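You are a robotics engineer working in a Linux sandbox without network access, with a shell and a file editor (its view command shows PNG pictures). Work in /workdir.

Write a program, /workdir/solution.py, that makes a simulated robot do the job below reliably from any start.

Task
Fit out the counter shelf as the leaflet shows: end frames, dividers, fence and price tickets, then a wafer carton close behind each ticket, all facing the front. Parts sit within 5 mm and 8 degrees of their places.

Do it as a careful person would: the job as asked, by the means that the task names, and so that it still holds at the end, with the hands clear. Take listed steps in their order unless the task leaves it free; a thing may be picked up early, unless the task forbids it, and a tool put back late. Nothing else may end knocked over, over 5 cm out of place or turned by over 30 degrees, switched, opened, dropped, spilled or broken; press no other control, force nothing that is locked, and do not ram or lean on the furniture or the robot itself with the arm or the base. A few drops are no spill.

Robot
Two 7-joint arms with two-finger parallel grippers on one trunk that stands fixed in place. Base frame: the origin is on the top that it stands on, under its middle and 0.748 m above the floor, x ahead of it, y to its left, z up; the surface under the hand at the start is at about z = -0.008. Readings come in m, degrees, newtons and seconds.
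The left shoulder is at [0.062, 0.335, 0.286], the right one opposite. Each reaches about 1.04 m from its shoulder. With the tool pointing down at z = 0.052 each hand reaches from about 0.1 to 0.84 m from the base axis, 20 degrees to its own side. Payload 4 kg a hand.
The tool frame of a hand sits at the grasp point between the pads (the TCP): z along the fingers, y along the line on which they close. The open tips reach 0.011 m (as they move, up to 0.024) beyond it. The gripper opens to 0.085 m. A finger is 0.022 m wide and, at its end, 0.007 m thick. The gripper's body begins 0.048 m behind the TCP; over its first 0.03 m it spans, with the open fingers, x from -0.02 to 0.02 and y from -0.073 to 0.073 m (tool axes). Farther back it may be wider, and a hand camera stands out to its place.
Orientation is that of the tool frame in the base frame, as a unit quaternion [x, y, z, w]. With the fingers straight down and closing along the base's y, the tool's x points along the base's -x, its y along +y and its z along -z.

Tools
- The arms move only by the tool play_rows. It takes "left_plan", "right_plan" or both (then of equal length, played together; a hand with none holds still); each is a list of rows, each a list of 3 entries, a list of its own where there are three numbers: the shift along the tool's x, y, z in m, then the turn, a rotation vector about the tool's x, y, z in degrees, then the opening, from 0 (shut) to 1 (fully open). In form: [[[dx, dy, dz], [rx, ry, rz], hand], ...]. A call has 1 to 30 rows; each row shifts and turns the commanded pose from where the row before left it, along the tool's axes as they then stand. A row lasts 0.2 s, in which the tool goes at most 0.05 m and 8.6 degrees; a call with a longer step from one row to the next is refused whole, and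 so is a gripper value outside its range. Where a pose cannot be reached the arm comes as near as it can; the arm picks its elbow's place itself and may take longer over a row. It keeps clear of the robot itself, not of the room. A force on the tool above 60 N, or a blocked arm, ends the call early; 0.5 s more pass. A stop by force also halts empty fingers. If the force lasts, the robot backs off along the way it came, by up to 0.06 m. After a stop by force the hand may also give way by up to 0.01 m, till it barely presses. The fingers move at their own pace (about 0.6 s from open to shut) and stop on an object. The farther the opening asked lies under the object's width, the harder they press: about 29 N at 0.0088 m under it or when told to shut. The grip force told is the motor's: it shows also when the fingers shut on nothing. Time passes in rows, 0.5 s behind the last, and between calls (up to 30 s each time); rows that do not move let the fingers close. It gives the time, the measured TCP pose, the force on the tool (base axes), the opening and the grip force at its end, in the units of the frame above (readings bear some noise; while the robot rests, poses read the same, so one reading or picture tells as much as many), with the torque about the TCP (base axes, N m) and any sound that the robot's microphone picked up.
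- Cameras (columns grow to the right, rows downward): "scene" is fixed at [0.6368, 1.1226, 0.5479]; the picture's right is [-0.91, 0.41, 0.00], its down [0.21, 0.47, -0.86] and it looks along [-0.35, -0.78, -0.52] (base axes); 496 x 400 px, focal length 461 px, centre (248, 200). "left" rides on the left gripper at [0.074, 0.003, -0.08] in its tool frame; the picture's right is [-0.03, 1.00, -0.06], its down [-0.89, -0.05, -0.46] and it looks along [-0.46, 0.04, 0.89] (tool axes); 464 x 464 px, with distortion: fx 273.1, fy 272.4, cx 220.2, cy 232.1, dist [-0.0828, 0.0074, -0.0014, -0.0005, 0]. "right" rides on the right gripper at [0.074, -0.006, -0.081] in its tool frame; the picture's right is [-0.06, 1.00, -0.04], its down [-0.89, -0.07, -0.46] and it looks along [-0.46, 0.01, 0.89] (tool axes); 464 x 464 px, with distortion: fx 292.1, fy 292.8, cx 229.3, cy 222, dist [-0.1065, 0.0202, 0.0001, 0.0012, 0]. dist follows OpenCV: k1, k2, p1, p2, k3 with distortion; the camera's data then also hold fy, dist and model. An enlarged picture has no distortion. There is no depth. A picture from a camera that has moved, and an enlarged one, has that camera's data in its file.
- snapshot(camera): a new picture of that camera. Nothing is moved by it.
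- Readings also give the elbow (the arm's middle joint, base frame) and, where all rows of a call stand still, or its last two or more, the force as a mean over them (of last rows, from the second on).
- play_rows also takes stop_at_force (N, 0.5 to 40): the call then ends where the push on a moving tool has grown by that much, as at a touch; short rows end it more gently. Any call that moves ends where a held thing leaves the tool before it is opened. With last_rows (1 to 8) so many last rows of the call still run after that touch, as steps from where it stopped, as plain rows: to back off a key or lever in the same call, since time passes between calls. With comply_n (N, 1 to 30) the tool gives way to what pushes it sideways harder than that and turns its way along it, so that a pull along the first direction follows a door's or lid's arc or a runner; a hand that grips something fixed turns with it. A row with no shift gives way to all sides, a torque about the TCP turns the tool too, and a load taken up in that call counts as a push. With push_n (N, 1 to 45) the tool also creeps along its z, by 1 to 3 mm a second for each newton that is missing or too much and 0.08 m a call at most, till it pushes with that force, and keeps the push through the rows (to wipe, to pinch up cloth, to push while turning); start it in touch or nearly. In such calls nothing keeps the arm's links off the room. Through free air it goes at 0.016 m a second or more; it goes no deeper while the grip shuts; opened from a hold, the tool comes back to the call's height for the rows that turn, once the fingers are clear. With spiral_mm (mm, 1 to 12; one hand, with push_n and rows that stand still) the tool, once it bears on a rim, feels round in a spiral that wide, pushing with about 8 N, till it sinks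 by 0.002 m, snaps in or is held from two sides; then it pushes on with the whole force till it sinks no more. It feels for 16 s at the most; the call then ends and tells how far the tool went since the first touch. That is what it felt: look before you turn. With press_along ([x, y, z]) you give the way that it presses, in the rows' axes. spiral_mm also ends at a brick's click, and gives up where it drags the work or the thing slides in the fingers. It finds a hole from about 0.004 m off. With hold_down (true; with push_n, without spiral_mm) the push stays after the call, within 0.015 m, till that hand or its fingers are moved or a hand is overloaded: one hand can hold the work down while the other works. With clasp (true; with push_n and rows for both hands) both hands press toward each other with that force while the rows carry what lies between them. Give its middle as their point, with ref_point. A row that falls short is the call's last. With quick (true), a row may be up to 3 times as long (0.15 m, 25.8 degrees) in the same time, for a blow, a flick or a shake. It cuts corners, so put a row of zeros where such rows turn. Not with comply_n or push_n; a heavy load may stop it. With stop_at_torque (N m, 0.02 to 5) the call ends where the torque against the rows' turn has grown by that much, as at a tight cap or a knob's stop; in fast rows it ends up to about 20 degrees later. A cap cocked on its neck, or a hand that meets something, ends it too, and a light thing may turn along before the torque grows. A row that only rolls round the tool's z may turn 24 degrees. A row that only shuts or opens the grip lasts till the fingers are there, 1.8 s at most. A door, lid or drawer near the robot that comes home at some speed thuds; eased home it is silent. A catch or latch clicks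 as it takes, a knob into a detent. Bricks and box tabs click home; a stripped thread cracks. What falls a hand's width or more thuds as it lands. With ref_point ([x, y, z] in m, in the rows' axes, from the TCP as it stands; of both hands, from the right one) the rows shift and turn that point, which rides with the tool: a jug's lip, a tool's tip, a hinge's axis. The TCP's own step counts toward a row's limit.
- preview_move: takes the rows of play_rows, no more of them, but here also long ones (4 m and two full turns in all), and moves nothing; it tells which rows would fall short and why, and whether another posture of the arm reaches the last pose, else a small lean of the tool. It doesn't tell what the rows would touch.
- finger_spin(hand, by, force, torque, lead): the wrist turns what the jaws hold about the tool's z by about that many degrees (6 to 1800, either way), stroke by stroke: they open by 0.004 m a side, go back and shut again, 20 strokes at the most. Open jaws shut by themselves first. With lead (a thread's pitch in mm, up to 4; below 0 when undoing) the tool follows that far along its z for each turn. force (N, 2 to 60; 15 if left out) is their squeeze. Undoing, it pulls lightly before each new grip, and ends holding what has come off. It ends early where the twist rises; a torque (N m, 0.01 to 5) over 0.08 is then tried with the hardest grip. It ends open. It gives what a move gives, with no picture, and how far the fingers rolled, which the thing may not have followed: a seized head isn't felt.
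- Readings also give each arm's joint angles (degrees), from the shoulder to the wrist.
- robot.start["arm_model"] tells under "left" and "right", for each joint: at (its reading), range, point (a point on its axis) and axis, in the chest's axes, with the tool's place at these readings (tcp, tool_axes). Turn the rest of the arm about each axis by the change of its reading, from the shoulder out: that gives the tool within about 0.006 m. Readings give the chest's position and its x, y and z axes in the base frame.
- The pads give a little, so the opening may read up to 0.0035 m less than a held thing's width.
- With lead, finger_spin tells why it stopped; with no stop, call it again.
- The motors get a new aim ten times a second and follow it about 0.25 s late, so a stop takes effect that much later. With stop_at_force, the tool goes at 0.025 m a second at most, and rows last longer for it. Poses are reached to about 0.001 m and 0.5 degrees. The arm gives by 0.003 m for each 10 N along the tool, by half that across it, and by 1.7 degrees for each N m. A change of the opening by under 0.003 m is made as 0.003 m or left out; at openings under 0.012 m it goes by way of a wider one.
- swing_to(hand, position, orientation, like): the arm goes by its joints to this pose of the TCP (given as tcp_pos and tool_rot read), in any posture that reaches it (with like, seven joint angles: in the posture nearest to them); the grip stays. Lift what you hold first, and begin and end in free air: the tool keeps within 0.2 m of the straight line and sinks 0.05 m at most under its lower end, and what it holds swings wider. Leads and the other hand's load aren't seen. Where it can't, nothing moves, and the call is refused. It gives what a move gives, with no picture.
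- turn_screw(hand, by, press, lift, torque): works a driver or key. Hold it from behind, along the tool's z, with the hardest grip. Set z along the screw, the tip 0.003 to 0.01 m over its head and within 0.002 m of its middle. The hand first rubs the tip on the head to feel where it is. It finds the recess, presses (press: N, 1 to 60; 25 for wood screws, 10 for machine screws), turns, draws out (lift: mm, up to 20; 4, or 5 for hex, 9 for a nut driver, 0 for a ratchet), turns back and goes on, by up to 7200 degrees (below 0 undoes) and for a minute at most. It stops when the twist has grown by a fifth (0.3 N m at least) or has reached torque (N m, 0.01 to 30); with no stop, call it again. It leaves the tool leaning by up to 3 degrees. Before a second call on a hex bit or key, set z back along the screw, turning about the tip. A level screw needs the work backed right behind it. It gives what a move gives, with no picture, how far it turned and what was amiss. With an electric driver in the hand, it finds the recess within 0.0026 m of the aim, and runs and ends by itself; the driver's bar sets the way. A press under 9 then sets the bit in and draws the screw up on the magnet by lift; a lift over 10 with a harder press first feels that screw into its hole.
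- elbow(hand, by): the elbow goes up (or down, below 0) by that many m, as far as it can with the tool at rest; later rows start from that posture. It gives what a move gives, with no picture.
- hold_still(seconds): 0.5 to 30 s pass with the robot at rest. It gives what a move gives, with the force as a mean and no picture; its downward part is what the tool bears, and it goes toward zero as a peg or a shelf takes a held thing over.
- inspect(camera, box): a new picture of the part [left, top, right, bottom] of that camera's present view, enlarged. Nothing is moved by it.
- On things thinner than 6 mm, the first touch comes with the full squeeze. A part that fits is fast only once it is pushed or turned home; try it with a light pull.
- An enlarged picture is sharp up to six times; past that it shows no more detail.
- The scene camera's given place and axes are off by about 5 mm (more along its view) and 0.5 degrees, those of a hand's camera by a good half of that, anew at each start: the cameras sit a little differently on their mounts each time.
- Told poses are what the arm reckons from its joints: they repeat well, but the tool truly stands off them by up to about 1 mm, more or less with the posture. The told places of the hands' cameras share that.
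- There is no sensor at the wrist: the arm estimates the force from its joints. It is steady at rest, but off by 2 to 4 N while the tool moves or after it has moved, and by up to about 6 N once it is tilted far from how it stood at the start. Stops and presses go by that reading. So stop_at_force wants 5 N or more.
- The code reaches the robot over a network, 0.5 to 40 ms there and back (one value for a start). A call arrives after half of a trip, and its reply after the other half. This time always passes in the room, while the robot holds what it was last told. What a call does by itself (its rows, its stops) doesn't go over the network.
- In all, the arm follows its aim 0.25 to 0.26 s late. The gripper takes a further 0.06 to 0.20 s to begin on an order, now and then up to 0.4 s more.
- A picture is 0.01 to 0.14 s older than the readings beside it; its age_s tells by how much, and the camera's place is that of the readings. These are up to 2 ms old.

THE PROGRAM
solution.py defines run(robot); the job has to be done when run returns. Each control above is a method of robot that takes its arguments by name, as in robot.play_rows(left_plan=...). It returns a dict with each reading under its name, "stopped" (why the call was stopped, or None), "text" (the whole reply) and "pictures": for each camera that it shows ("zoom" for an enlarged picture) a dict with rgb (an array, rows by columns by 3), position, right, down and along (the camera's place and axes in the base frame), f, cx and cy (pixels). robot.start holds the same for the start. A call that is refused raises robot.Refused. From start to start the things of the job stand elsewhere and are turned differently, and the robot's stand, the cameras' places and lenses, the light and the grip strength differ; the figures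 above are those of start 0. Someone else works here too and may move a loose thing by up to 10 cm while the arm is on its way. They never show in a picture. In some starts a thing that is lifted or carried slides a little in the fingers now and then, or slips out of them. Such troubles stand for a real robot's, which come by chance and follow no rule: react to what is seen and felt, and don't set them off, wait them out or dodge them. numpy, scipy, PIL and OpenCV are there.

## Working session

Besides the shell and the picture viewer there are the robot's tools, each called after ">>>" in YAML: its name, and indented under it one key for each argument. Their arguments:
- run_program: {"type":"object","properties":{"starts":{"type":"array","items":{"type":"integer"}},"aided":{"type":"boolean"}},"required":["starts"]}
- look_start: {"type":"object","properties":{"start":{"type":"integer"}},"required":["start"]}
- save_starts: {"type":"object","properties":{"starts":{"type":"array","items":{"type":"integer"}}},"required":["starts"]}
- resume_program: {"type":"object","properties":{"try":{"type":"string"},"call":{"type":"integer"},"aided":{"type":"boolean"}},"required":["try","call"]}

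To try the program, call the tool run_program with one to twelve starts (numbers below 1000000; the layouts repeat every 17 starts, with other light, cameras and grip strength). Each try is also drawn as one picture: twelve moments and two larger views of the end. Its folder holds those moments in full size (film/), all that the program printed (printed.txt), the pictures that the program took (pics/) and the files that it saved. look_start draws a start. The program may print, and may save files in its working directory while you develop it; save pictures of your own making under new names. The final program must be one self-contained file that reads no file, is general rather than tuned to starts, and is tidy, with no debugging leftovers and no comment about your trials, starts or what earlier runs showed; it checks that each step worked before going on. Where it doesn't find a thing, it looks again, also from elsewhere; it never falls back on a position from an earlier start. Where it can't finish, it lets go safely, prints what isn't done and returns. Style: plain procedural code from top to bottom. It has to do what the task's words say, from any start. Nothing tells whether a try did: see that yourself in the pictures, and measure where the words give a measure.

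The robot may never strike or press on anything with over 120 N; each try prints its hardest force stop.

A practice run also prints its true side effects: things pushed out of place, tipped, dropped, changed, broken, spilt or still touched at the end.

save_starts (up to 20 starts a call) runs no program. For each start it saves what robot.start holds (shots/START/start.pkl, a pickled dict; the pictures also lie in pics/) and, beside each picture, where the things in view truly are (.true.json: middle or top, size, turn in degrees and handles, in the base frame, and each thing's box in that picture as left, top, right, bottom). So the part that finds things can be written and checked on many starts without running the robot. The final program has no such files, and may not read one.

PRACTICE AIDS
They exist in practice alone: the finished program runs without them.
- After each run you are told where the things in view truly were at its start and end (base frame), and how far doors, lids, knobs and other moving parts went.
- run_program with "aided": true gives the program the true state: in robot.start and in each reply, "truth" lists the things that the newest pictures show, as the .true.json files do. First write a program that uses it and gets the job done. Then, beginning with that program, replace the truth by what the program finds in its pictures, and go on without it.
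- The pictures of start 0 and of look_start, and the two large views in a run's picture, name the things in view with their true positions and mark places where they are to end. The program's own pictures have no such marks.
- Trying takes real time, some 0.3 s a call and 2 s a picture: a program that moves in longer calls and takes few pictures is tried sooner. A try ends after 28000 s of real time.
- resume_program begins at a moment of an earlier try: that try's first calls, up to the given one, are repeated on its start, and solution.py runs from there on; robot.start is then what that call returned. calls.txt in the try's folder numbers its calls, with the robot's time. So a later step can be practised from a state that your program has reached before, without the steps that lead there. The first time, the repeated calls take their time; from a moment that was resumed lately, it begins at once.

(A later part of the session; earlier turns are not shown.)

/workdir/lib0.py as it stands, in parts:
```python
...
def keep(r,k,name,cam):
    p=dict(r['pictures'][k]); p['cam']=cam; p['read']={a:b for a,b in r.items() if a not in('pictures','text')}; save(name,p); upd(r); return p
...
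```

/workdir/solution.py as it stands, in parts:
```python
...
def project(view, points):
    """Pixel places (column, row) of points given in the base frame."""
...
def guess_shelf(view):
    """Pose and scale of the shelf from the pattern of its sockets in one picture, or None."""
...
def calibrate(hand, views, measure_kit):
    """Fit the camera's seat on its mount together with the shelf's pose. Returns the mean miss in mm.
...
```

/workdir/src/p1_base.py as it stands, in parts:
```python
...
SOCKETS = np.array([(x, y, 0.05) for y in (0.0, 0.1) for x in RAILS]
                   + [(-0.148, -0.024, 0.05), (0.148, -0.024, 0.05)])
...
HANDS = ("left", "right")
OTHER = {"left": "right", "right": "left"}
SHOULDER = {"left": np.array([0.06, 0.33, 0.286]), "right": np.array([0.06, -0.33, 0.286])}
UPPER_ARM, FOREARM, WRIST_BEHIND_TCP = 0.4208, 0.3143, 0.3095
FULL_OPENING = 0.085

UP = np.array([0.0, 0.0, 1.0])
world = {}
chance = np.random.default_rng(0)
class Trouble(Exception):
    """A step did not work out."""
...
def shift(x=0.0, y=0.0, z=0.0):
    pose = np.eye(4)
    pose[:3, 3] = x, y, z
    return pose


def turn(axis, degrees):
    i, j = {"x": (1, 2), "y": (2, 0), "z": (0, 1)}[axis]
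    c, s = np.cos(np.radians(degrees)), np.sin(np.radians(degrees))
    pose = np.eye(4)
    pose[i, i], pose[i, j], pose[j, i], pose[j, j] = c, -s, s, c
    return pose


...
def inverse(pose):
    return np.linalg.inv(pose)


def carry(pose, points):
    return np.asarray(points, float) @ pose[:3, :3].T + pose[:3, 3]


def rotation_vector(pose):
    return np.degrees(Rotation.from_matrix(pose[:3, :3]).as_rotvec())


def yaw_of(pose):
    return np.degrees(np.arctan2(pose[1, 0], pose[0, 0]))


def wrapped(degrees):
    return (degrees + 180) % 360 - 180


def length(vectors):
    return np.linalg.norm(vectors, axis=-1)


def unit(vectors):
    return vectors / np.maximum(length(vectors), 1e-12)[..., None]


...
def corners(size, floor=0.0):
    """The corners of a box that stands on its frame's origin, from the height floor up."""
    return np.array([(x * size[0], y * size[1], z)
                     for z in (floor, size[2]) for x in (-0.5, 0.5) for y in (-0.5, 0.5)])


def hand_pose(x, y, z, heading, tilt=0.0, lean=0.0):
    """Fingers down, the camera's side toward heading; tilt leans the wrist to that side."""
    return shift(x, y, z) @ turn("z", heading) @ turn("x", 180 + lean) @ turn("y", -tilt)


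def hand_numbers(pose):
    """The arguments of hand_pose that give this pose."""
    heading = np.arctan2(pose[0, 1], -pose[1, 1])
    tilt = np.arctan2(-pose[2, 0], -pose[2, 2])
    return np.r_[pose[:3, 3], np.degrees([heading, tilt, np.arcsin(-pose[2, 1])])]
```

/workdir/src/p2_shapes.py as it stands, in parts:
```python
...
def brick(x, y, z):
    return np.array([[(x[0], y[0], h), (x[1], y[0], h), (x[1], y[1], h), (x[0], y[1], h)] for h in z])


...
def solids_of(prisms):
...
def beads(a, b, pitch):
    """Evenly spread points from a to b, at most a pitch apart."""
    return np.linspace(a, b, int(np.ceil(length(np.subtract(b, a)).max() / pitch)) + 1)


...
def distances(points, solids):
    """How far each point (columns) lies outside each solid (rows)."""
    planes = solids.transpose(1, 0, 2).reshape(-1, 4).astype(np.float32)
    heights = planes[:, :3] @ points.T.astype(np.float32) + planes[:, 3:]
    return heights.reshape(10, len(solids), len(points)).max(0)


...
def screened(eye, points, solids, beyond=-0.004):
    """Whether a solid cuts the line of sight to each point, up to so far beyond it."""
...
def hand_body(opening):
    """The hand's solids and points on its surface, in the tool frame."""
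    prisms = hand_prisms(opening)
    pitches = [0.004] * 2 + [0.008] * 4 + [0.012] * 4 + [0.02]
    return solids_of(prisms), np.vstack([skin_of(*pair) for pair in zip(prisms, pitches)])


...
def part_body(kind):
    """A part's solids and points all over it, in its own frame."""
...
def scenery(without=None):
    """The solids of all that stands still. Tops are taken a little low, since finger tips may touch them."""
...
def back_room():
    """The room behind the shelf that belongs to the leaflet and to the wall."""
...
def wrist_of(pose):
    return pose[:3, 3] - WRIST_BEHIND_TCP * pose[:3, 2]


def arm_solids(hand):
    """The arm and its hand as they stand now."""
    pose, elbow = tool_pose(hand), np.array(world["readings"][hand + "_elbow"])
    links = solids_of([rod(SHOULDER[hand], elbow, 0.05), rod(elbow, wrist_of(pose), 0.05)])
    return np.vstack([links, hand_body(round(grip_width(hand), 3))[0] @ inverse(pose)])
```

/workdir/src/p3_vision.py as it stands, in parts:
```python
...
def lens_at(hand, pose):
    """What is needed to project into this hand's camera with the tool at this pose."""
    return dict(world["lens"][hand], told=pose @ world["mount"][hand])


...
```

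View /workdir/tmp/a.png

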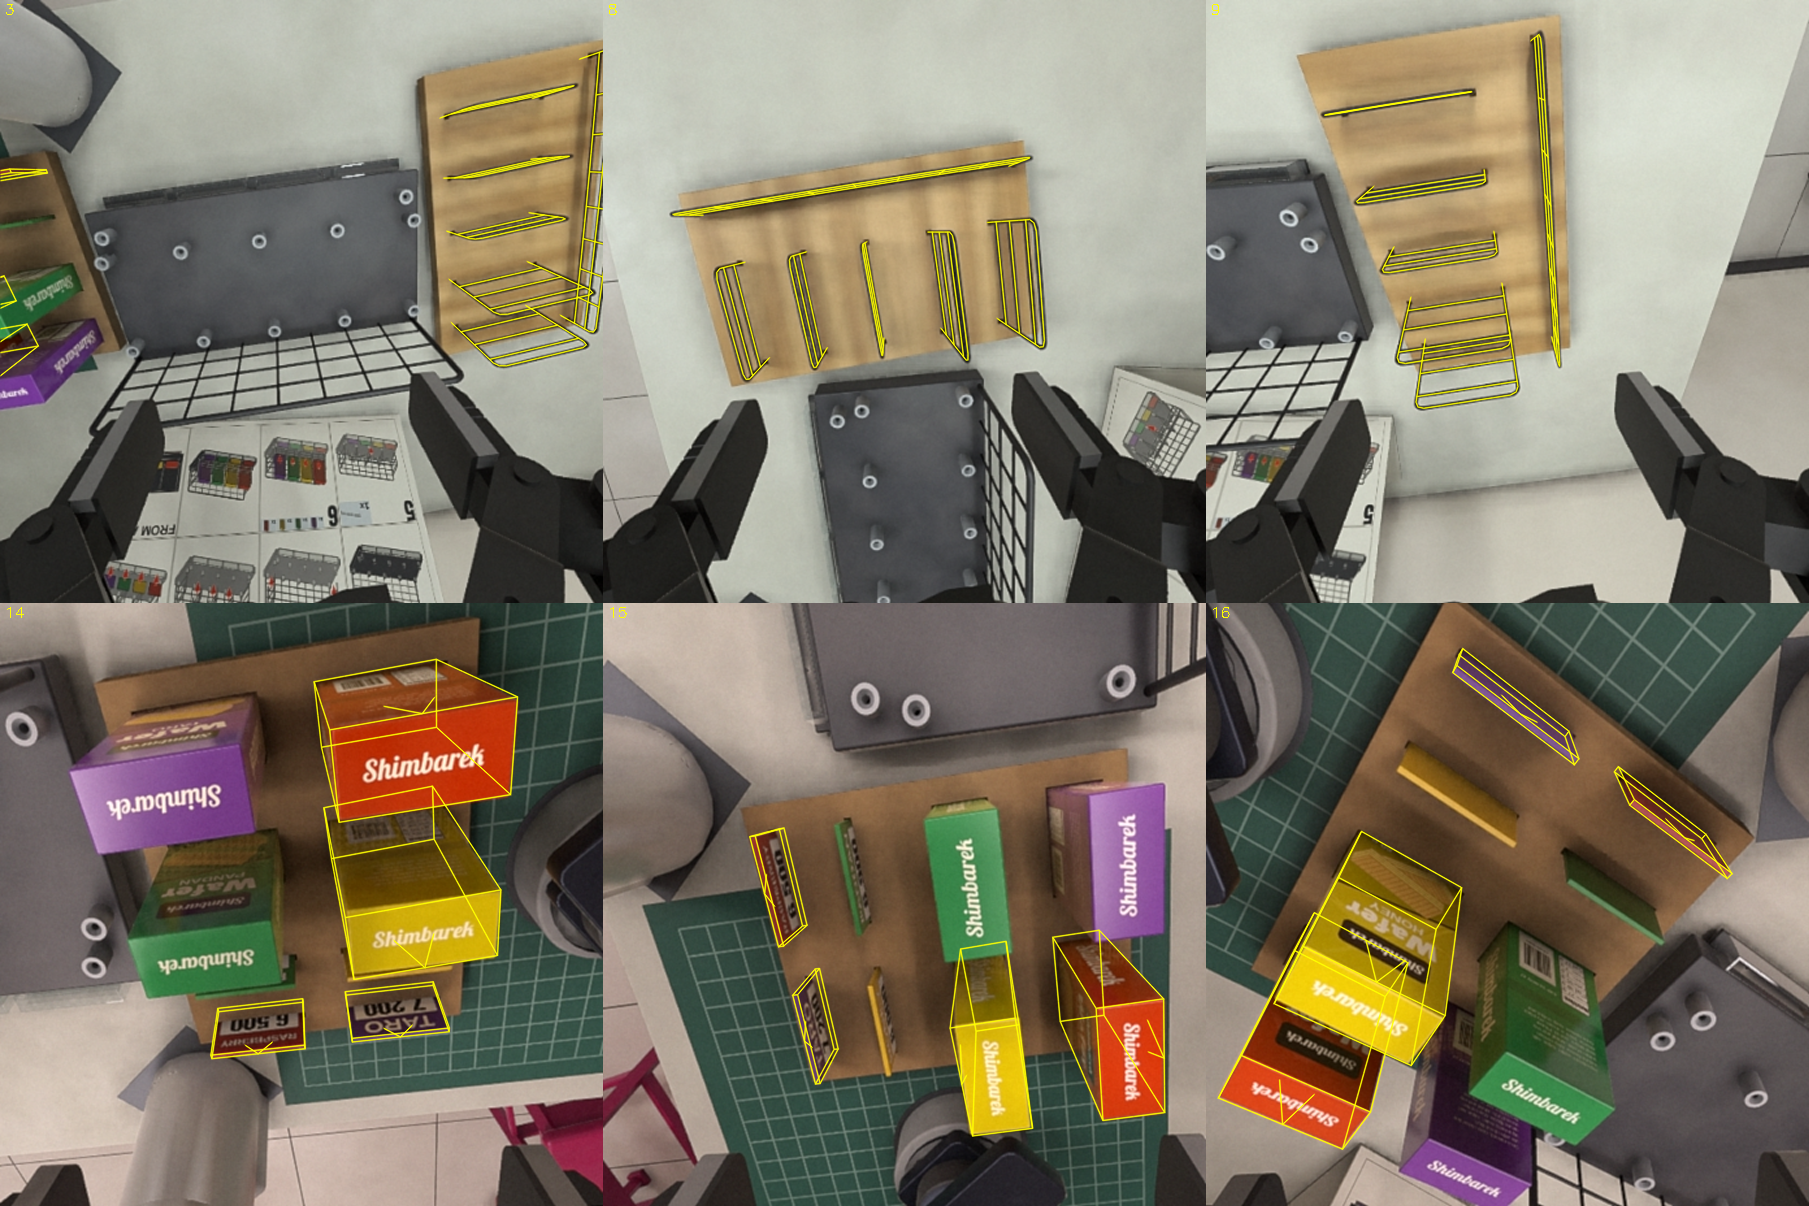

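```bash
cd /workdir/src; cat > p4_motion.py <<'E'


# ---------------------------------------------------------------- moving

def read(reply):
    world["readings"].update(reply)
    return reply


def tool_pose(hand):
    pose = shift(*world["readings"][hand + "_tcp_pos"])
    pose[:3, :3] = Rotation.from_quat(world["readings"][hand + "_tool_rot"]).as_matrix()
    return pose


def grip_width(hand):
    return float(np.clip(world["readings"][hand + "_grip_width"], 0, FULL_OPENING))


def held_by(hand):
    return next((part for part in world["parts"] if part["hand"] == hand), None)


def rest(seconds=0.5):
    read(world["robot"].hold_still(seconds=seconds))


def posture(hand, pose):
    """The elbow's place and the last joint's angle at this pose with the elbow up, or None if out of reach."""
    reach = wrist_of(pose) - SHOULDER[hand]
    span = length(reach)
    if not 0.245 < span < 0.725 or length(reach[:2]) < 0.1:
        return None
    pitch = np.degrees(np.arccos(reach[2] / span)
                       - np.arccos((UPPER_ARM ** 2 + span ** 2 - FOREARM ** 2) / (2 * UPPER_ARM * span)))
    bend = np.degrees(np.arccos((span ** 2 - UPPER_ARM ** 2 - FOREARM ** 2) / (2 * UPPER_ARM * FOREARM)))
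    upper_arm = turn("z", np.degrees(np.arctan2(reach[1], reach[0]))) @ turn("y", pitch)
    wrist = (upper_arm @ turn("y", bend))[:3, :3].T @ pose[:3, :3]
    roll, flex, twist = np.degrees([np.arctan2(wrist[1, 2], wrist[0, 2]), np.arccos(np.clip(wrist[2, 2], -1, 1)),
                                    np.arctan2(wrist[2, 1], wrist[2, 0])])
    if pitch < -15 or abs(roll) > 120 or not 8 < flex < 112 or abs(twist) > 168:
        return None
    return SHOULDER[hand] + UPPER_ARM * upper_arm[:3, 2], twist


def bearing(hand, numbers):
    """The direction from the shoulder to the hand, seen from above."""
    offset = carry(hand_pose(*numbers), (0, 0, -WRIST_BEHIND_TCP / 2)) - SHOULDER[hand]
    return np.degrees(np.arctan2(offset[1], offset[0]))


def steps_through(hand, poses, step, swing=7.5):
    """Poses a row apart from the present aim on, turning the way that the last joint allows."""
    here = hand_numbers(world["aim"][hand])
    twist = world["readings"][hand + "_joint angles"][6] * (1 if hand == "right" else -1)
    twist += wrapped(here[3] - bearing(hand, here) - twist)
    steps = []
    for pose in poses:
        there = hand_numbers(pose)
        sweep = wrapped(bearing(hand, there) - bearing(hand, here))
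        change = wrapped(there[3] - here[3])
        if abs(change) + abs(sweep) > 25 and abs(twist + change - sweep) > 180:
            change -= 360 * np.sign(twist + change - sweep)
        twist += change - sweep
        there[3] = here[3] + change
        turning = np.hypot(abs(change) + abs(there[4] - here[4]), there[5] - here[5])
        count = int(np.ceil(max(length(there[:3] - here[:3]) / step, turning / swing, 1)))
        steps += [hand_pose(*numbers) for numbers in np.linspace(here, there, count + 1)[1:]]
        here = there
    return steps


def rows_for(hand, steps):
    moves = [inverse(a) @ b for a, b in zip([world["aim"][hand]] + steps, steps)]
    opening = float(np.clip(world["opening"][hand] / FULL_OPENING, 0, 1))
    return [[m[:3, 3].tolist(), rotation_vector(m).tolist(), opening] for m in moves]


def in_reach(hand, poses):
    rows = rows_for(hand, steps_through(hand, poses, step=0.3, swing=50))
    try:
        return "fall short" not in world["robot"].preview_move(**{hand + "_plan": rows})["text"]
    except world["robot"].Refused:
        return False


def play(hand, poses, step=0.035, **options):
    """Lead the hand through the poses. Returns None, or why it did not get there."""
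    steps = steps_through(hand, poses, step)
    for first in range(0, len(steps), 30):
        batch = steps[first:first + 30]
        reply = read(world["robot"].play_rows(**{hand + "_plan": rows_for(hand, batch)}, **options))
        miss = inverse(batch[-1]) @ tool_pose(hand)
        why = reply["stopped"]
        if "out of reach" in reply["text"] and (length(miss[:3, 3]) > 0.002 or length(rotation_vector(miss)) > 1):
            why = why or "out of reach"
        if why and "on the row's line" in why:
            line = beads(world["aim"][hand][:3, 3], batch[-1][:3, 3], 0.0001)
            nearest = line[length(line - tool_pose(hand)[:3, 3]).argmin()]
            world["aim"][hand] = shift(*nearest - line[-1]) @ batch[-1]
        else:
            world["aim"][hand] = tool_pose(hand) if why else batch[-1]
        if why:
            return why
    return None


def move(hand, *poses, step=0.035):
    why = play(hand, poses, step)
    if why:
        raise Trouble(f"the {hand} hand did not arrive ({why})")


def feel_toward(hand, pose, force=7):
    """Go straight and slowly until something is touched. Returns how far short of the pose that was."""
    why = play(hand, [pose], step=0.003, stop_at_force=force)
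    if why and "as was asked" not in why:
        raise Trouble(f"the {hand} hand was stopped ({why})")
    return length(pose[:3, 3] - world["aim"][hand][:3, 3])


def set_opening(hand, opening):
    world["opening"][hand] = round(float(np.clip(opening, 0, FULL_OPENING)), 4)
    play(hand, [world["aim"][hand]] * 2)


def load_points(hand):
    """Points all over the hand and what it holds, in the tool frame."""
    points, part = hand_body(round(grip_width(hand), 3))[1], held_by(hand)
    return np.vstack([points, carry(inverse(part["grasp"]), part_body(part["kind"])[1])]) if part else points


def arms_apart(hand, pose, elbow, other_arm):
    links = np.vstack([beads(SHOULDER[hand], elbow, 0.05), beads(elbow, wrist_of(pose), 0.05)])
    return distances(links, other_arm).min() > 0.09 and gap(carry(pose, load_points(hand)[::3]), other_arm) > 0.035


def way_is_clear(hand, poses, solids, other_arm):
    """Check a way that goes straight up, across and straight down; near its ends it may pass things closely."""
    points, start = load_points(hand), world["aim"][hand]
    tight = min(0.002, *(gap(carry(pose, points), solids) - 0.0005 for pose in (start, poses[-1])))
    all_solids, reached = np.vstack([solids, back_room()]), None
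    for pose in steps_through(hand, poses, step=0.015):
        arm = posture(hand, pose)
        if reached and (arm is None or abs(arm[1] - reached[1]) > 60):
            return False
        reached = arm
        if arm and not arms_apart(hand, pose, arm[0], other_arm):
            return False
        near_end = any(np.allclose(pose[:2], end[:2], atol=1e-5) for end in (start, poses[-1]))
        if gap(carry(pose, points), solids if near_end else all_solids) < (tight if near_end else 0.018):
            return False
    return True


def way_to(hand, goal, onward=()):
    """The lowest clear way to the goal from which the onward poses are in reach too, or None."""
    start = world["aim"][hand]
    solids, other_arm = scenery(), arm_solids(OTHER[hand])
    ends = [hand_numbers(pose) for pose in (start, goal)]
    twist = np.mean([wrapped(end[3] - bearing(hand, end)) for end in ends])
    for hub in (None, (ends[0][:2] + ends[1][:2]) / 2, *HUBS[hand]):
        refusals = 0
        for height in np.arange(min(start[2, 3], goal[2, 3]), max(start[2, 3], goal[2, 3], 0.38) + 0.03, 0.02):
            poses = [shift(z=max(height - pose[2, 3], 0)) @ pose for pose in (start, goal)] + [goal]
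            if hub is not None:
                spot = (*hub, (poses[0][2, 3] + poses[1][2, 3]) / 2)
                poses.insert(1, hand_pose(*spot, bearing(hand, (*spot, 0)) + twist))
            if refusals < 2 and way_is_clear(hand, poses, solids, other_arm):
                if in_reach(hand, [*poses, *onward]):
                    return poses
                refusals += 1
    return None


def travel(hand, goal, onward=()):
    way = way_to(hand, goal, onward)
    if way is None:
        raise Trouble(f"the {hand} hand has no clear way")
    move(hand, *way)


def park(hand):
    if length(world["aim"][hand][:3, 3] - PARKING[hand][:3]) > 0.01:
        travel(hand, hand_pose(*PARKING[hand]))


# ---------------------------------------------------------------- choosing where to look from

@functools.lru_cache(maxsize=None)
def glances():
    """Ways to hold the camera: the hand's turn, the direction from the thing to the camera, and the bother."""
    table = []
    for heading, tilt, lean in itertools.product(range(0, 360, 30), range(-45, 31, 15), range(-30, 31, 15)):
        pose = hand_pose(0, 0, 0, heading, tilt, lean)
        for bother, ray in ((0, (-0.24, 0, 0.97)), (0.4, (-0.3, 0.35, 0.89)), (0.4, (-0.3, -0.35, 0.89))):
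            table.append((pose, heading, -pose[:3, :3] @ ray, bother + np.hypot(tilt, lean) / 40))
    return [np.array(column) for column in zip(*table)]


def viewpoints(hand, points, directions, distance, heading, part):
    """Hand poses that show the points from about one of these directions, the best first."""
    turns, headings, toward, bother = glances()
    off = np.degrees(np.arccos(np.clip((toward @ unit(np.atleast_2d(directions)).T).max(1), -1, 1)))
    wanted, weight = (hand_numbers(world["aim"][hand])[3], 1 / 200) if heading is None else (heading, 1 / 10)
    costs = (bother + off / 8 + weight * np.abs(wrapped(headings - wanted)))[:, None] + [0, 0.6, 1.4, 2.4]
    solids, other_arm = scenery(without=part), arm_solids(OTHER[hand])
    low = solids_of([brick((-2, 2), (-2, 2), (-1, world["counter"] + 0.17))])
    obstacles = np.vstack([solids, back_room(), low])
    own_solids, own_points = hand_body(round(grip_width(hand), 3))
    side, found = world["lens"][hand]["rgb"].shape[0], []
    for i, j in zip(*np.unravel_index(np.argsort(costs, axis=None), costs.shape)):
        if len(found) > 5 and costs[i, j] > found[0][0]:
            break
        eye = points.mean(0) + toward[i] * distance * (1, 1.25, 1.5, 1.8)[j]
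        pose = shift(*eye) @ turns[i] @ shift(*-world["mount"][hand][:3, 3])
        arm = posture(hand, pose)
        if arm and gap(carry(pose, own_points[::3]), obstacles) > 0.025 and arms_apart(hand, pose, arm[0], other_arm):
            seen = (np.abs(project(lens_at(hand, pose), points) - side / 2) < 0.47 * side).all(1)
            seen &= ~screened(eye, points, np.vstack([solids, other_arm, own_solids @ inverse(pose)]))
            found = sorted(found + [(costs[i, j] + 6 * (1 - seen.mean()), pose)], key=lambda entry: entry[0])
    return [pose for _, pose in found[:6]]


def look_at(hand, points, directions, distance, heading=None, part=None):
    """Bring the hand's camera to where it sees the points, and take a picture of them."""
    for pose in viewpoints(hand, points, directions, distance, heading, part):
        way = way_to(hand, pose)
        if way:
            move(hand, *way)
            rest()
            return look(hand, points)
    raise Trouble(f"the {hand} camera has no view")


def from_above(azimuth, slant):
    """The direction that leans from straight up by slant, toward the azimuth."""
    return (turn("z", azimuth) @ turn("y", slant))[:3, 2]
E
python3 - <<'E'
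p='/workdir/src/p1_base.py'; s=open(p).read()
s=s.replace('FULL_OPENING = 0.085\n','''FULL_OPENING = 0.085
PARKING = {"left": (0.42, 0.56, 0.33, 40), "right": (0.25, -0.06, 0.34, 60)}
HUBS = {"left": ((0.38, 0.3), (0.32, 0.18), (0.4, 0.48)), "right": ((0.22, 0.15), (0.27, 0.02))}
''')
open(p,'w').write(s)
E
cat > p6_survey.py <<'E'


# ---------------------------------------------------------------- looking round

def begin(robot):
    world.clear()
    world.update({"robot": robot, "readings": dict(robot.start), "scale": 1.0, "counter": 0.0,
                  "shelf": None, "parts": [], "supplies": [],
                  "cast": {hand: np.ones(3) for hand in HANDS},
                  "mount error": {hand: np.eye(4) for hand in HANDS}})
    world["aim"] = {hand: tool_pose(hand) for hand in HANDS}
    world["opening"] = {hand: FULL_OPENING for hand in HANDS}
    world["lens"] = {hand: look(hand) for hand in HANDS}
    world["mount"] = {hand: inverse(tool_pose(hand)) @ world["lens"][hand]["told"] for hand in HANDS}


def search_shelf():
    """Look over the counter in front of the left arm until the shelf's sockets show."""
    for x, y, heading in ((0.33, 0.35, 135), (0.36, 0.33, 45), (0.4, 0.2, 0), (0.42, 0.48, 90), (0.27, 0.25, -45)):
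        area = corners((0.36, 0.36, 0.05)) + (x, y, 0)
        found = guess_shelf(look_at("left", area, from_above(heading, 12), 0.38, heading))
        if found:
            return found
    raise Trouble("the shelf was not found")


def gauge_camera(hand):
    """Calibrate a hand's camera on the shelf's sockets; the left one also measures the shelf."""
    middle = 0.0 if hand == "left" else 0.1
    views = []
    for extra in (0, 20):
        yaw, sockets = yaw_of(world["shelf"]) + extra, carry(world["shelf"], world["scale"] * SOCKETS)
        for x, half, distance, heading, slant in ((middle, 0.17 - middle / 2, 0.32, 270, 0),
                                                  (0.12, 0.05, 0.25, 180, 12), (1.6 * middle - 0.12, 0.05, 0.25, 180, 12),
                                                  (0, 0.17, 0.42, 180, 30), (middle, 0.17 - middle / 2, 0.32, 90, 5)):
            points = sockets[np.abs(SOCKETS[:, 0] - x) < half]
            views.append(look_at(hand, points, from_above(yaw + heading, slant), distance, yaw + heading))
        if calibrate(hand, views, measure_kit=hand == "left") < 0.1:
            pixels = np.vstack([view["rgb"][::8, ::8].reshape(-1, 3) + 1.0 for view in views])
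            world["cast"][hand] = np.median(pixels / pixels.mean(1, keepdims=True), axis=0)
            world["counter"] = world["shelf"][2, 3]
            return
    raise Trouble(f"the {hand} camera could not be calibrated on the shelf")


def look_round(hand, middle, width, azimuth):
    """Pictures of the area round middle from above and from all sides."""
    area = carry(shift(*middle[:2], world["counter"]) @ turn("z", azimuth), corners((width, width, 0.1), 0.03))
    directions = [UP] + [from_above(azimuth + angle, 22) for angle in (0, 72, 144, 216, 288)]
    return [look_at(hand, area, direction, 0.36) for direction in directions]
E
cat > dev.py <<'E'


# ---- development wrapper
import pickle as _pk, time as _tm, traceback as _tb, copy as _cp
np.set_printoptions(precision=4,suppress=True,linewidth=170)
_n=[0]
_look=look
def look(hand,points=None):
    v=_look(hand,points); _n[0]+=1
    w={k:x for k,x in world.items() if k not in('robot','lens','readings','memo')}
    w['readings']={k:x for k,x in world['readings'].items() if k not in('pictures','truth')}
    if 'lens' in world: w['lens']={h:dict(l,maps={},rgb=np.zeros((464,1,1),np.uint8)) for h,l in world['lens'].items()}
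    _pk.dump((dict(v,maps={}),w),open('v%03d.pk'%_n[0],'wb')); v['n']=_n[0]
    return v
def log(*a):
    with open('log.txt','a') as f: print('[%5.1f v%d]'%(world['readings']['time'],_n[0]),*a,file=f)
_play=play
def play(hand,poses,step=0.035,**o):
    why=_play(hand,poses,step,**o); r=world['readings']
    with open('moves.txt','a') as f:
        arm=posture(hand,tool_pose(hand))
        print('[%5.1f v%d]'%(r['time'],_n[0]),hand[0],[hand_numbers(p).round(3).tolist() for p in poses],'miss',((inverse(poses[-1])@tool_pose(hand))[:3,3]*1000).round(1),'q',r[hand+'_joint angles'],'model',arm and (round(arm[1]),round(1000*length(arm[0]-r[hand+'_elbow']))),'w',r[hand+'_grip_width'],r[hand+'_grip_force'],'F',r[hand+'_contact_force'],why and why[:90],[l for l in r['text'].split('\n') if 'heard' in l],file=f)
    return why
def in_reach(hand,poses):
    rows=rows_for(hand,steps_through(hand,poses,step=0.3,swing=50))
    try: t=world["robot"].preview_move(**{hand+"_plan":rows})["text"]
    except world["robot"].Refused as e: t='fall short REFUSED '+str(e)
    if 'fall short' in t: log('  preview',hand,len(rows),[hand_numbers(p).round(3).tolist() for p in [world['aim'][hand]]+list(poses)],t[:260].replace('\n',' '))
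    return 'fall short' not in t
E
cat > x5.py <<'E'
def run(robot):
    begin(robot); t0=_tm.time()
    park('right')
    world['shelf'],world['scale']=search_shelf()
    gauge_camera('left'); log('cal',world['shelf'][:3,3],yaw_of(world['shelf']),world['scale'],world['mount error']['left'][:3,3]*1000,rotation_vector(world['mount error']['left']))
    look_round('left',carry(world['shelf'],(-0.29,0.03,0)),0.3,yaw_of(world['shelf'])); log('block')
    park('left'); keep=world['shelf']
    gauge_camera('right'); log('cal',(world['shelf'][:3,3]-keep[:3,3])*1000,world['mount error']['right'][:3,3]*1000,rotation_vector(world['mount error']['right']))
    look_round('right',carry(world['shelf'],(0.29,0.01,0)),0.24,yaw_of(world['shelf'])-90); log('insert')
    park('right')
    log('real',_tm.time()-t0)
E
cat p[0-9]_*.py dev.py x5.py > ../solution.py
```

```text
(no output)
```

>>> run_program:
  starts: [4,7,12,27,45,118]

```text
start 4: the program ran to its end; ended at 109 s after 100 calls; force stops 0; side effects: none; picture: runs/014_start4/film.png
truly, at the start (base frame, m): counter shelf middle [0.397, 0.38, 0.072], turned -153.0 degrees; wire fence middle [0.661, 0.638, 0.029], turned -62.0 degrees; tall end frame middle [0.632, 0.485, 0.05], turned -152.0 degrees; tall end frame middle [0.604, 0.537, 0.05], turned -152.0 degrees; low wire divider middle [0.574, 0.593, 0.03], turned -152.0 degrees; low wire divider middle [0.546, 0.645, 0.03], turned -152.0 degrees; low wire divider middle [0.518, 0.697, 0.03], turned -152.0 degrees; red price ticket middle [0.072, 0.228, 0.024], turned 42.0 degrees; raspberry wafer carton middle [0.144, 0.147, 0.061], turned 42.0 degrees; yellow price ticket middle [0.102, 0.195, 0.024], turned 42.0 degrees; honey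 wafer carton middle [0.254, 0.158, 0.061], turned 42.0 degrees; green price ticket middle [0.139, 0.287, 0.024], turned 42.0 degrees; pandan wafer carton middle [0.187, 0.099, 0.061], turned 42.0 degrees; purple price ticket middle [0.168, 0.254, 0.024], turned 42.0 degrees; taro wafer carton middle [0.211, 0.206, 0.061], turned 40.0 degrees; counter shelf leaflet middle [0.592, 0.098, 0.128], turned -133.0 degrees
truly, at the end (base frame, m): counter shelf middle [0.397, 0.38, 0.072], turned -153.0 degrees; wire fence middle [0.661, 0.638, 0.029], turned -62.0 degrees; tall end frame middle [0.632, 0.485, 0.05], turned -152.0 degrees; tall end frame middle [0.604, 0.537, 0.05], turned -152.0 degrees; low wire divider middle [0.574, 0.593, 0.03], turned -152.0 degrees; low wire divider middle [0.546, 0.645, 0.03], turned -152.0 degrees; low wire divider middle [0.518, 0.697, 0.03], turned -152.0 degrees; red price ticket middle [0.072, 0.228, 0.024], turned 42.0 degrees; raspberry wafer carton middle [0.144, 0.147, 0.061], turned 42.0 degrees; yellow price ticket middle [0.102, 0.195, 0.024], turned 42.0 degrees; honey wafer carton middle [0.254, 0.158, 0.061], turned 42.0 degrees; green price ticket middle [0.139, 0.287, 0.024], turned 42.0 degrees; pandan wafer carton middle [0.187, 0.099, 0.061], turned 42.0 degrees; purple price ticket middle [0.168, 0.254, 0.024], turned 42.0 degrees; taro wafer carton middle [0.211, 0.206, 0.061], turned 40.0 degrees; drilled block middle [0.596, 0.603, 0.004], turned -152.0 degrees

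start 7: the program ran to its end; ended at 115 s after 102 calls; force stops 0; side effects: none; picture: runs/014_start7/film.png
truly, at the start (base frame, m): counter shelf middle [0.383, 0.273, 0.071], turned -133.0 degrees; wire fence middle [0.631, 0.541, 0.028], turned -34.0 degrees; tall end frame middle [0.677, 0.392, 0.05], turned -124.0 degrees; tall end frame middle [0.627, 0.425, 0.05], turned -124.0 degrees; low wire divider middle [0.575, 0.46, 0.03], turned -124.0 degrees; low wire divider middle [0.526, 0.493, 0.03], turned -124.0 degrees; low wire divider middle [0.477, 0.527, 0.03], turned -124.0 degrees; red price ticket middle [0.067, 0.23, 0.024], turned 43.0 degrees; raspberry wafer carton middle [0.076, 0.089, 0.061], turned 43.0 degrees; yellow price ticket middle [0.032, 0.136, 0.024], turned 43.0 degrees; honey wafer carton middle [0.141, 0.15, 0.061], turned 43.0 degrees; green price ticket middle [0.002, 0.169, 0.024], turned 43.0 degrees; pandan wafer carton middle [0.12, 0.042, 0.061], turned 43.0 degrees; purple price ticket middle [0.097, 0.197, 0.024], turned 43.0 degrees; taro wafer carton middle [0.185, 0.103, 0.061], turned -135.0 degrees; counter shelf leaflet middle [0.567, 0.005, 0.128], turned -156.0 degrees
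truly, at the end (base frame, m): counter shelf middle [0.383, 0.273, 0.071], turned -133.0 degrees; wire fence middle [0.631, 0.541, 0.028], turned -34.0 degrees; tall end frame middle [0.677, 0.392, 0.05], turned -124.0 degrees; tall end frame middle [0.627, 0.425, 0.05], turned -124.0 degrees; low wire divider middle [0.575, 0.46, 0.03], turned -124.0 degrees; low wire divider middle [0.526, 0.493, 0.03], turned -124.0 degrees; low wire divider middle [0.477, 0.527, 0.03], turned -124.0 degrees; red price ticket middle [0.067, 0.23, 0.024], turned 43.0 degrees; raspberry wafer carton middle [0.076, 0.089, 0.061], turned 43.0 degrees; yellow price ticket middle [0.032, 0.136, 0.024], turned 43.0 degrees; honey wafer carton middle [0.141, 0.15, 0.061], turned 43.0 degrees; green price ticket middle [0.002, 0.169, 0.024], turned 43.0 degrees; pandan wafer carton middle [0.12, 0.042, 0.061], turned 43.0 degrees; purple price ticket middle [0.097, 0.197, 0.024], turned 43.0 degrees; taro wafer carton middle [0.185, 0.103, 0.061], turned -135.0 degrees; drilled block middle [0.59, 0.48, 0.004], turned -124.0 degrees

start 12: the program ran to its end; ended at 109 s after 105 calls; force stops 0; side effects: none; picture: runs/014_start12/film.png
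truly, at the start (base frame, m): counter shelf middle [0.374, 0.317, 0.063], turned -144.0 degrees; wire fence middle [0.66, 0.546, 0.022], turned -53.0 degrees; tall end frame middle [0.655, 0.397, 0.042], turned -143.0 degrees; tall end frame middle [0.621, 0.443, 0.042], turned -143.0 degrees; low wire divider middle [0.584, 0.491, 0.023], turned -143.0 degrees; low wire divider middle [0.55, 0.536, 0.023], turned -143.0 degrees; low wire divider middle [0.516, 0.582, 0.023], turned -143.0 degrees; red price ticket middle [0.064, 0.161, 0.017], turned 38.0 degrees; raspberry wafer carton middle [0.14, 0.064, 0.053], turned 38.0 degrees; yellow price ticket middle [0.131, 0.214, 0.017], turned -142.0 degrees; honey wafer carton middle [0.169, 0.166, 0.053], turned 38.0 degrees; green price ticket middle [0.105, 0.247, 0.017], turned 38.0 degrees; pandan wafer carton middle [0.102, 0.113, 0.053], turned -142.0 degrees; purple price ticket middle [0.038, 0.194, 0.017], turned -142.0 degrees; taro wafer carton middle [0.207, 0.117, 0.053], turned -142.0 degrees; drilled block middle [0.604, 0.504, -0.001], turned -143.0 degrees
truly, at the end (base frame, m): counter shelf middle [0.374, 0.317, 0.063], turned -144.0 degrees; wire fence middle [0.66, 0.546, 0.022], turned -53.0 degrees; tall end frame middle [0.655, 0.397, 0.042], turned -143.0 degrees; tall end frame middle [0.621, 0.443, 0.042], turned -143.0 degrees; low wire divider middle [0.584, 0.491, 0.023], turned -143.0 degrees; low wire divider middle [0.55, 0.536, 0.023], turned -143.0 degrees; low wire divider middle [0.516, 0.582, 0.023], turned -143.0 degrees; red price ticket middle [0.064, 0.161, 0.017], turned 38.0 degrees; raspberry wafer carton middle [0.14, 0.064, 0.053], turned 38.0 degrees; yellow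 price ticket middle [0.131, 0.214, 0.017], turned -142.0 degrees; honey wafer carton middle [0.169, 0.166, 0.053], turned 38.0 degrees; green price ticket middle [0.105, 0.247, 0.017], turned 38.0 degrees; pandan wafer carton middle [0.102, 0.113, 0.053], turned -142.0 degrees; purple price ticket middle [0.038, 0.194, 0.017], turned -142.0 degrees; taro wafer carton middle [0.207, 0.117, 0.053], turned -142.0 degrees; drilled block middle [0.604, 0.504, -0.001], turned -143.0 degrees

start 27: the program ran to its end; ended at 113 s after 102 calls; force stops 0; side effects: none; picture: runs/014_start27/film.png
truly, at the start (base frame, m): counter shelf middle [0.369, 0.299, 0.066], turned -132.0 degrees; wire fence middle [0.604, 0.561, 0.023], turned -42.0 degrees; tall end frame middle [0.63, 0.409, 0.044], turned -132.0 degrees; tall end frame middle [0.586, 0.448, 0.044], turned -132.0 degrees; low wire divider middle [0.539, 0.489, 0.025], turned -132.0 degrees; low wire divider middle [0.495, 0.528, 0.025], turned -132.0 degrees; low wire divider middle [0.451, 0.567, 0.025], turned -132.0 degrees; red price ticket middle [0.027, 0.199, 0.019], turned 39.0 degrees; raspberry wafer carton middle [0.134, 0.065, 0.055], turned 39.0 degrees; yellow price ticket middle [0.124, 0.22, 0.019], turned -141.0 degrees; honey wafer carton middle [0.203, 0.12, 0.055], turned 39.0 degrees; green price ticket middle [0.096, 0.254, 0.019], turned -142.0 degrees; pandan wafer carton middle [0.095, 0.115, 0.055], turned -141.0 degrees; purple price ticket middle [0.055, 0.165, 0.019], turned -141.0 degrees; taro wafer carton middle [0.163, 0.17, 0.055], turned -141.0 degrees; counter shelf leaflet middle [0.51, 0.004, 0.123], turned -153.0 degrees
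truly, at the end (base frame, m): counter shelf middle [0.369, 0.299, 0.066], turned -132.0 degrees; wire fence middle [0.604, 0.561, 0.023], turned -42.0 degrees; tall end frame middle [0.63, 0.409, 0.044], turned -132.0 degrees; tall end frame middle [0.586, 0.448, 0.044], turned -132.0 degrees; low wire divider middle [0.539, 0.489, 0.025], turned -132.0 degrees; low wire divider middle [0.495, 0.528, 0.025], turned -132.0 degrees; low wire divider middle [0.451, 0.567, 0.025], turned -132.0 degrees; red price ticket middle [0.027, 0.199, 0.019], turned 39.0 degrees; raspberry wafer carton middle [0.134, 0.065, 0.055], turned 39.0 degrees; yellow price ticket middle [0.124, 0.22, 0.019], turned -141.0 degrees; honey wafer carton middle [0.203, 0.12, 0.055], turned 39.0 degrees; green price ticket middle [0.096, 0.254, 0.019], turned -142.0 degrees; pandan wafer carton middle [0.095, 0.115, 0.055], turned -141.0 degrees; purple price ticket middle [0.055, 0.165, 0.019], turned -141.0 degrees; taro wafer carton middle [0.163, 0.17, 0.055], turned -141.0 degrees; drilled block middle [0.556, 0.507, -0.001], turned -132.0 degrees

start 45: the program ran to its end; ended at 103 s after 100 calls; force stops 0; side effects: none; picture: runs/014_start45/film.png
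truly, at the start (base frame, m): counter shelf middle [0.313, 0.338, 0.066], turned -123.0 degrees; wire fence middle [0.503, 0.63, 0.026], turned -36.0 degrees; tall end frame middle [0.542, 0.488, 0.046], turned -126.0 degrees; tall end frame middle [0.496, 0.521, 0.046], turned -126.0 degrees; low wire divider middle [0.448, 0.555, 0.027], turned -126.0 degrees; low wire divider middle [0.402, 0.588, 0.027], turned -126.0 degrees; low wire divider middle [0.357, 0.621, 0.027], turned -126.0 degrees; red price ticket middle [0.065, 0.206, 0.021], turned 52.0 degrees; raspberry wafer carton middle [0.194, 0.105, 0.056], turned 52.0 degrees; yellow price ticket middle [0.098, 0.18, 0.021], turned 52.0 degrees; honey wafer carton middle [0.142, 0.039, 0.056], turned 52.0 degrees; green price ticket middle [0.013, 0.14, 0.021], turned -128.0 degrees; pandan wafer carton middle [0.146, 0.143, 0.056], turned 52.0 degrees; purple price ticket middle [0.046, 0.114, 0.021], turned 52.0 degrees; taro wafer carton middle [0.094, 0.076, 0.056], turned 52.0 degrees; counter shelf leaflet middle [0.518, 0.051, 0.127], turned -114.0 degrees
truly, at the end (base frame, m): counter shelf middle [0.313, 0.338, 0.066], turned -123.0 degrees; wire fence middle [0.503, 0.63, 0.026], turned -36.0 degrees; tall end frame middle [0.542, 0.488, 0.046], turned -126.0 degrees; tall end frame middle [0.496, 0.521, 0.046], turned -126.0 degrees; low wire divider middle [0.448, 0.555, 0.027], turned -126.0 degrees; low wire divider middle [0.402, 0.588, 0.027], turned -126.0 degrees; low wire divider middle [0.357, 0.621, 0.027], turned -126.0 degrees; red price ticket middle [0.065, 0.206, 0.021], turned 52.0 degrees; raspberry wafer carton middle [0.194, 0.105, 0.056], turned 52.0 degrees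; yellow price ticket middle [0.098, 0.18, 0.021], turned 52.0 degrees; honey wafer carton middle [0.142, 0.039, 0.056], turned 52.0 degrees; green price ticket middle [0.013, 0.14, 0.021], turned -128.0 degrees; pandan wafer carton middle [0.146, 0.143, 0.056], turned 52.0 degrees; purple price ticket middle [0.046, 0.114, 0.021], turned 52.0 degrees; taro wafer carton middle [0.094, 0.076, 0.056], turned 52.0 degrees; drilled block middle [0.463, 0.574, 0.003], turned -126.0 degrees

start 118: the program ran to its end; ended at 102 s after 100 calls; force stops 0; side effects: none; picture: runs/014_start118/film.png
truly, at the start (base frame, m): counter shelf middle [0.296, 0.336, 0.077], turned -136.0 degrees; wire fence middle [0.596, 0.578, 0.033], turned -39.0 degrees; tall end frame middle [0.63, 0.421, 0.055], turned -129.0 degrees; tall end frame middle [0.582, 0.46, 0.055], turned -129.0 degrees; low wire divider middle [0.532, 0.501, 0.034], turned -129.0 degrees; low wire divider middle [0.484, 0.539, 0.034], turned -129.0 degrees; low wire divider middle [0.437, 0.578, 0.034], turned -129.0 degrees; red price ticket middle [0.061, 0.211, 0.028], turned 48.0 degrees; raspberry wafer carton middle [0.084, 0.068, 0.066], turned 49.0 degrees; yellow price ticket middle [0.096, 0.181, 0.028], turned -132.0 degrees; honey wafer carton middle [0.145, 0.137, 0.066], turned 47.0 degrees; pandan wafer carton middle [0.134, 0.024, 0.066], turned -132.0 degrees; purple price ticket middle [0.035, 0.112, 0.028], turned -132.0 degrees; taro wafer carton middle [0.195, 0.093, 0.066], turned 48.0 degrees; counter shelf leaflet middle [0.583, 0.092, 0.131], turned -132.0 degrees; delivery insert middle [0.103, 0.113, 0.009], turned -132.0 degrees
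truly, at the end (base frame, m): counter shelf middle [0.296, 0.336, 0.077], turned -136.0 degrees; wire fence middle [0.596, 0.578, 0.033], turned -39.0 degrees; tall end frame middle [0.63, 0.421, 0.055], turned -129.0 degrees; tall end frame middle [0.582, 0.46, 0.055], turned -129.0 degrees; low wire divider middle [0.532, 0.501, 0.034], turned -129.0 degrees; low wire divider middle [0.484, 0.539, 0.034], turned -129.0 degrees; low wire divider middle [0.437, 0.578, 0.034], turned -129.0 degrees; red price ticket middle [0.061, 0.211, 0.028], turned 48.0 degrees; raspberry wafer carton middle [0.084, 0.068, 0.066], turned 49.0 degrees; yellow price ticket middle [0.096, 0.181, 0.028], turned -132.0 degrees; honey wafer carton middle [0.145, 0.137, 0.066], turned 47.0 degrees; green price ticket middle [0.001, 0.143, 0.028], turned 48.0 degrees; pandan wafer carton middle [0.134, 0.024, 0.066], turned -132.0 degrees; purple price ticket middle [0.035, 0.112, 0.028], turned -132.0 degrees; taro wafer carton middle [0.195, 0.093, 0.066], turned 48.0 degrees; drilled block middle [0.549, 0.52, 0.008], turned -129.0 degrees
```

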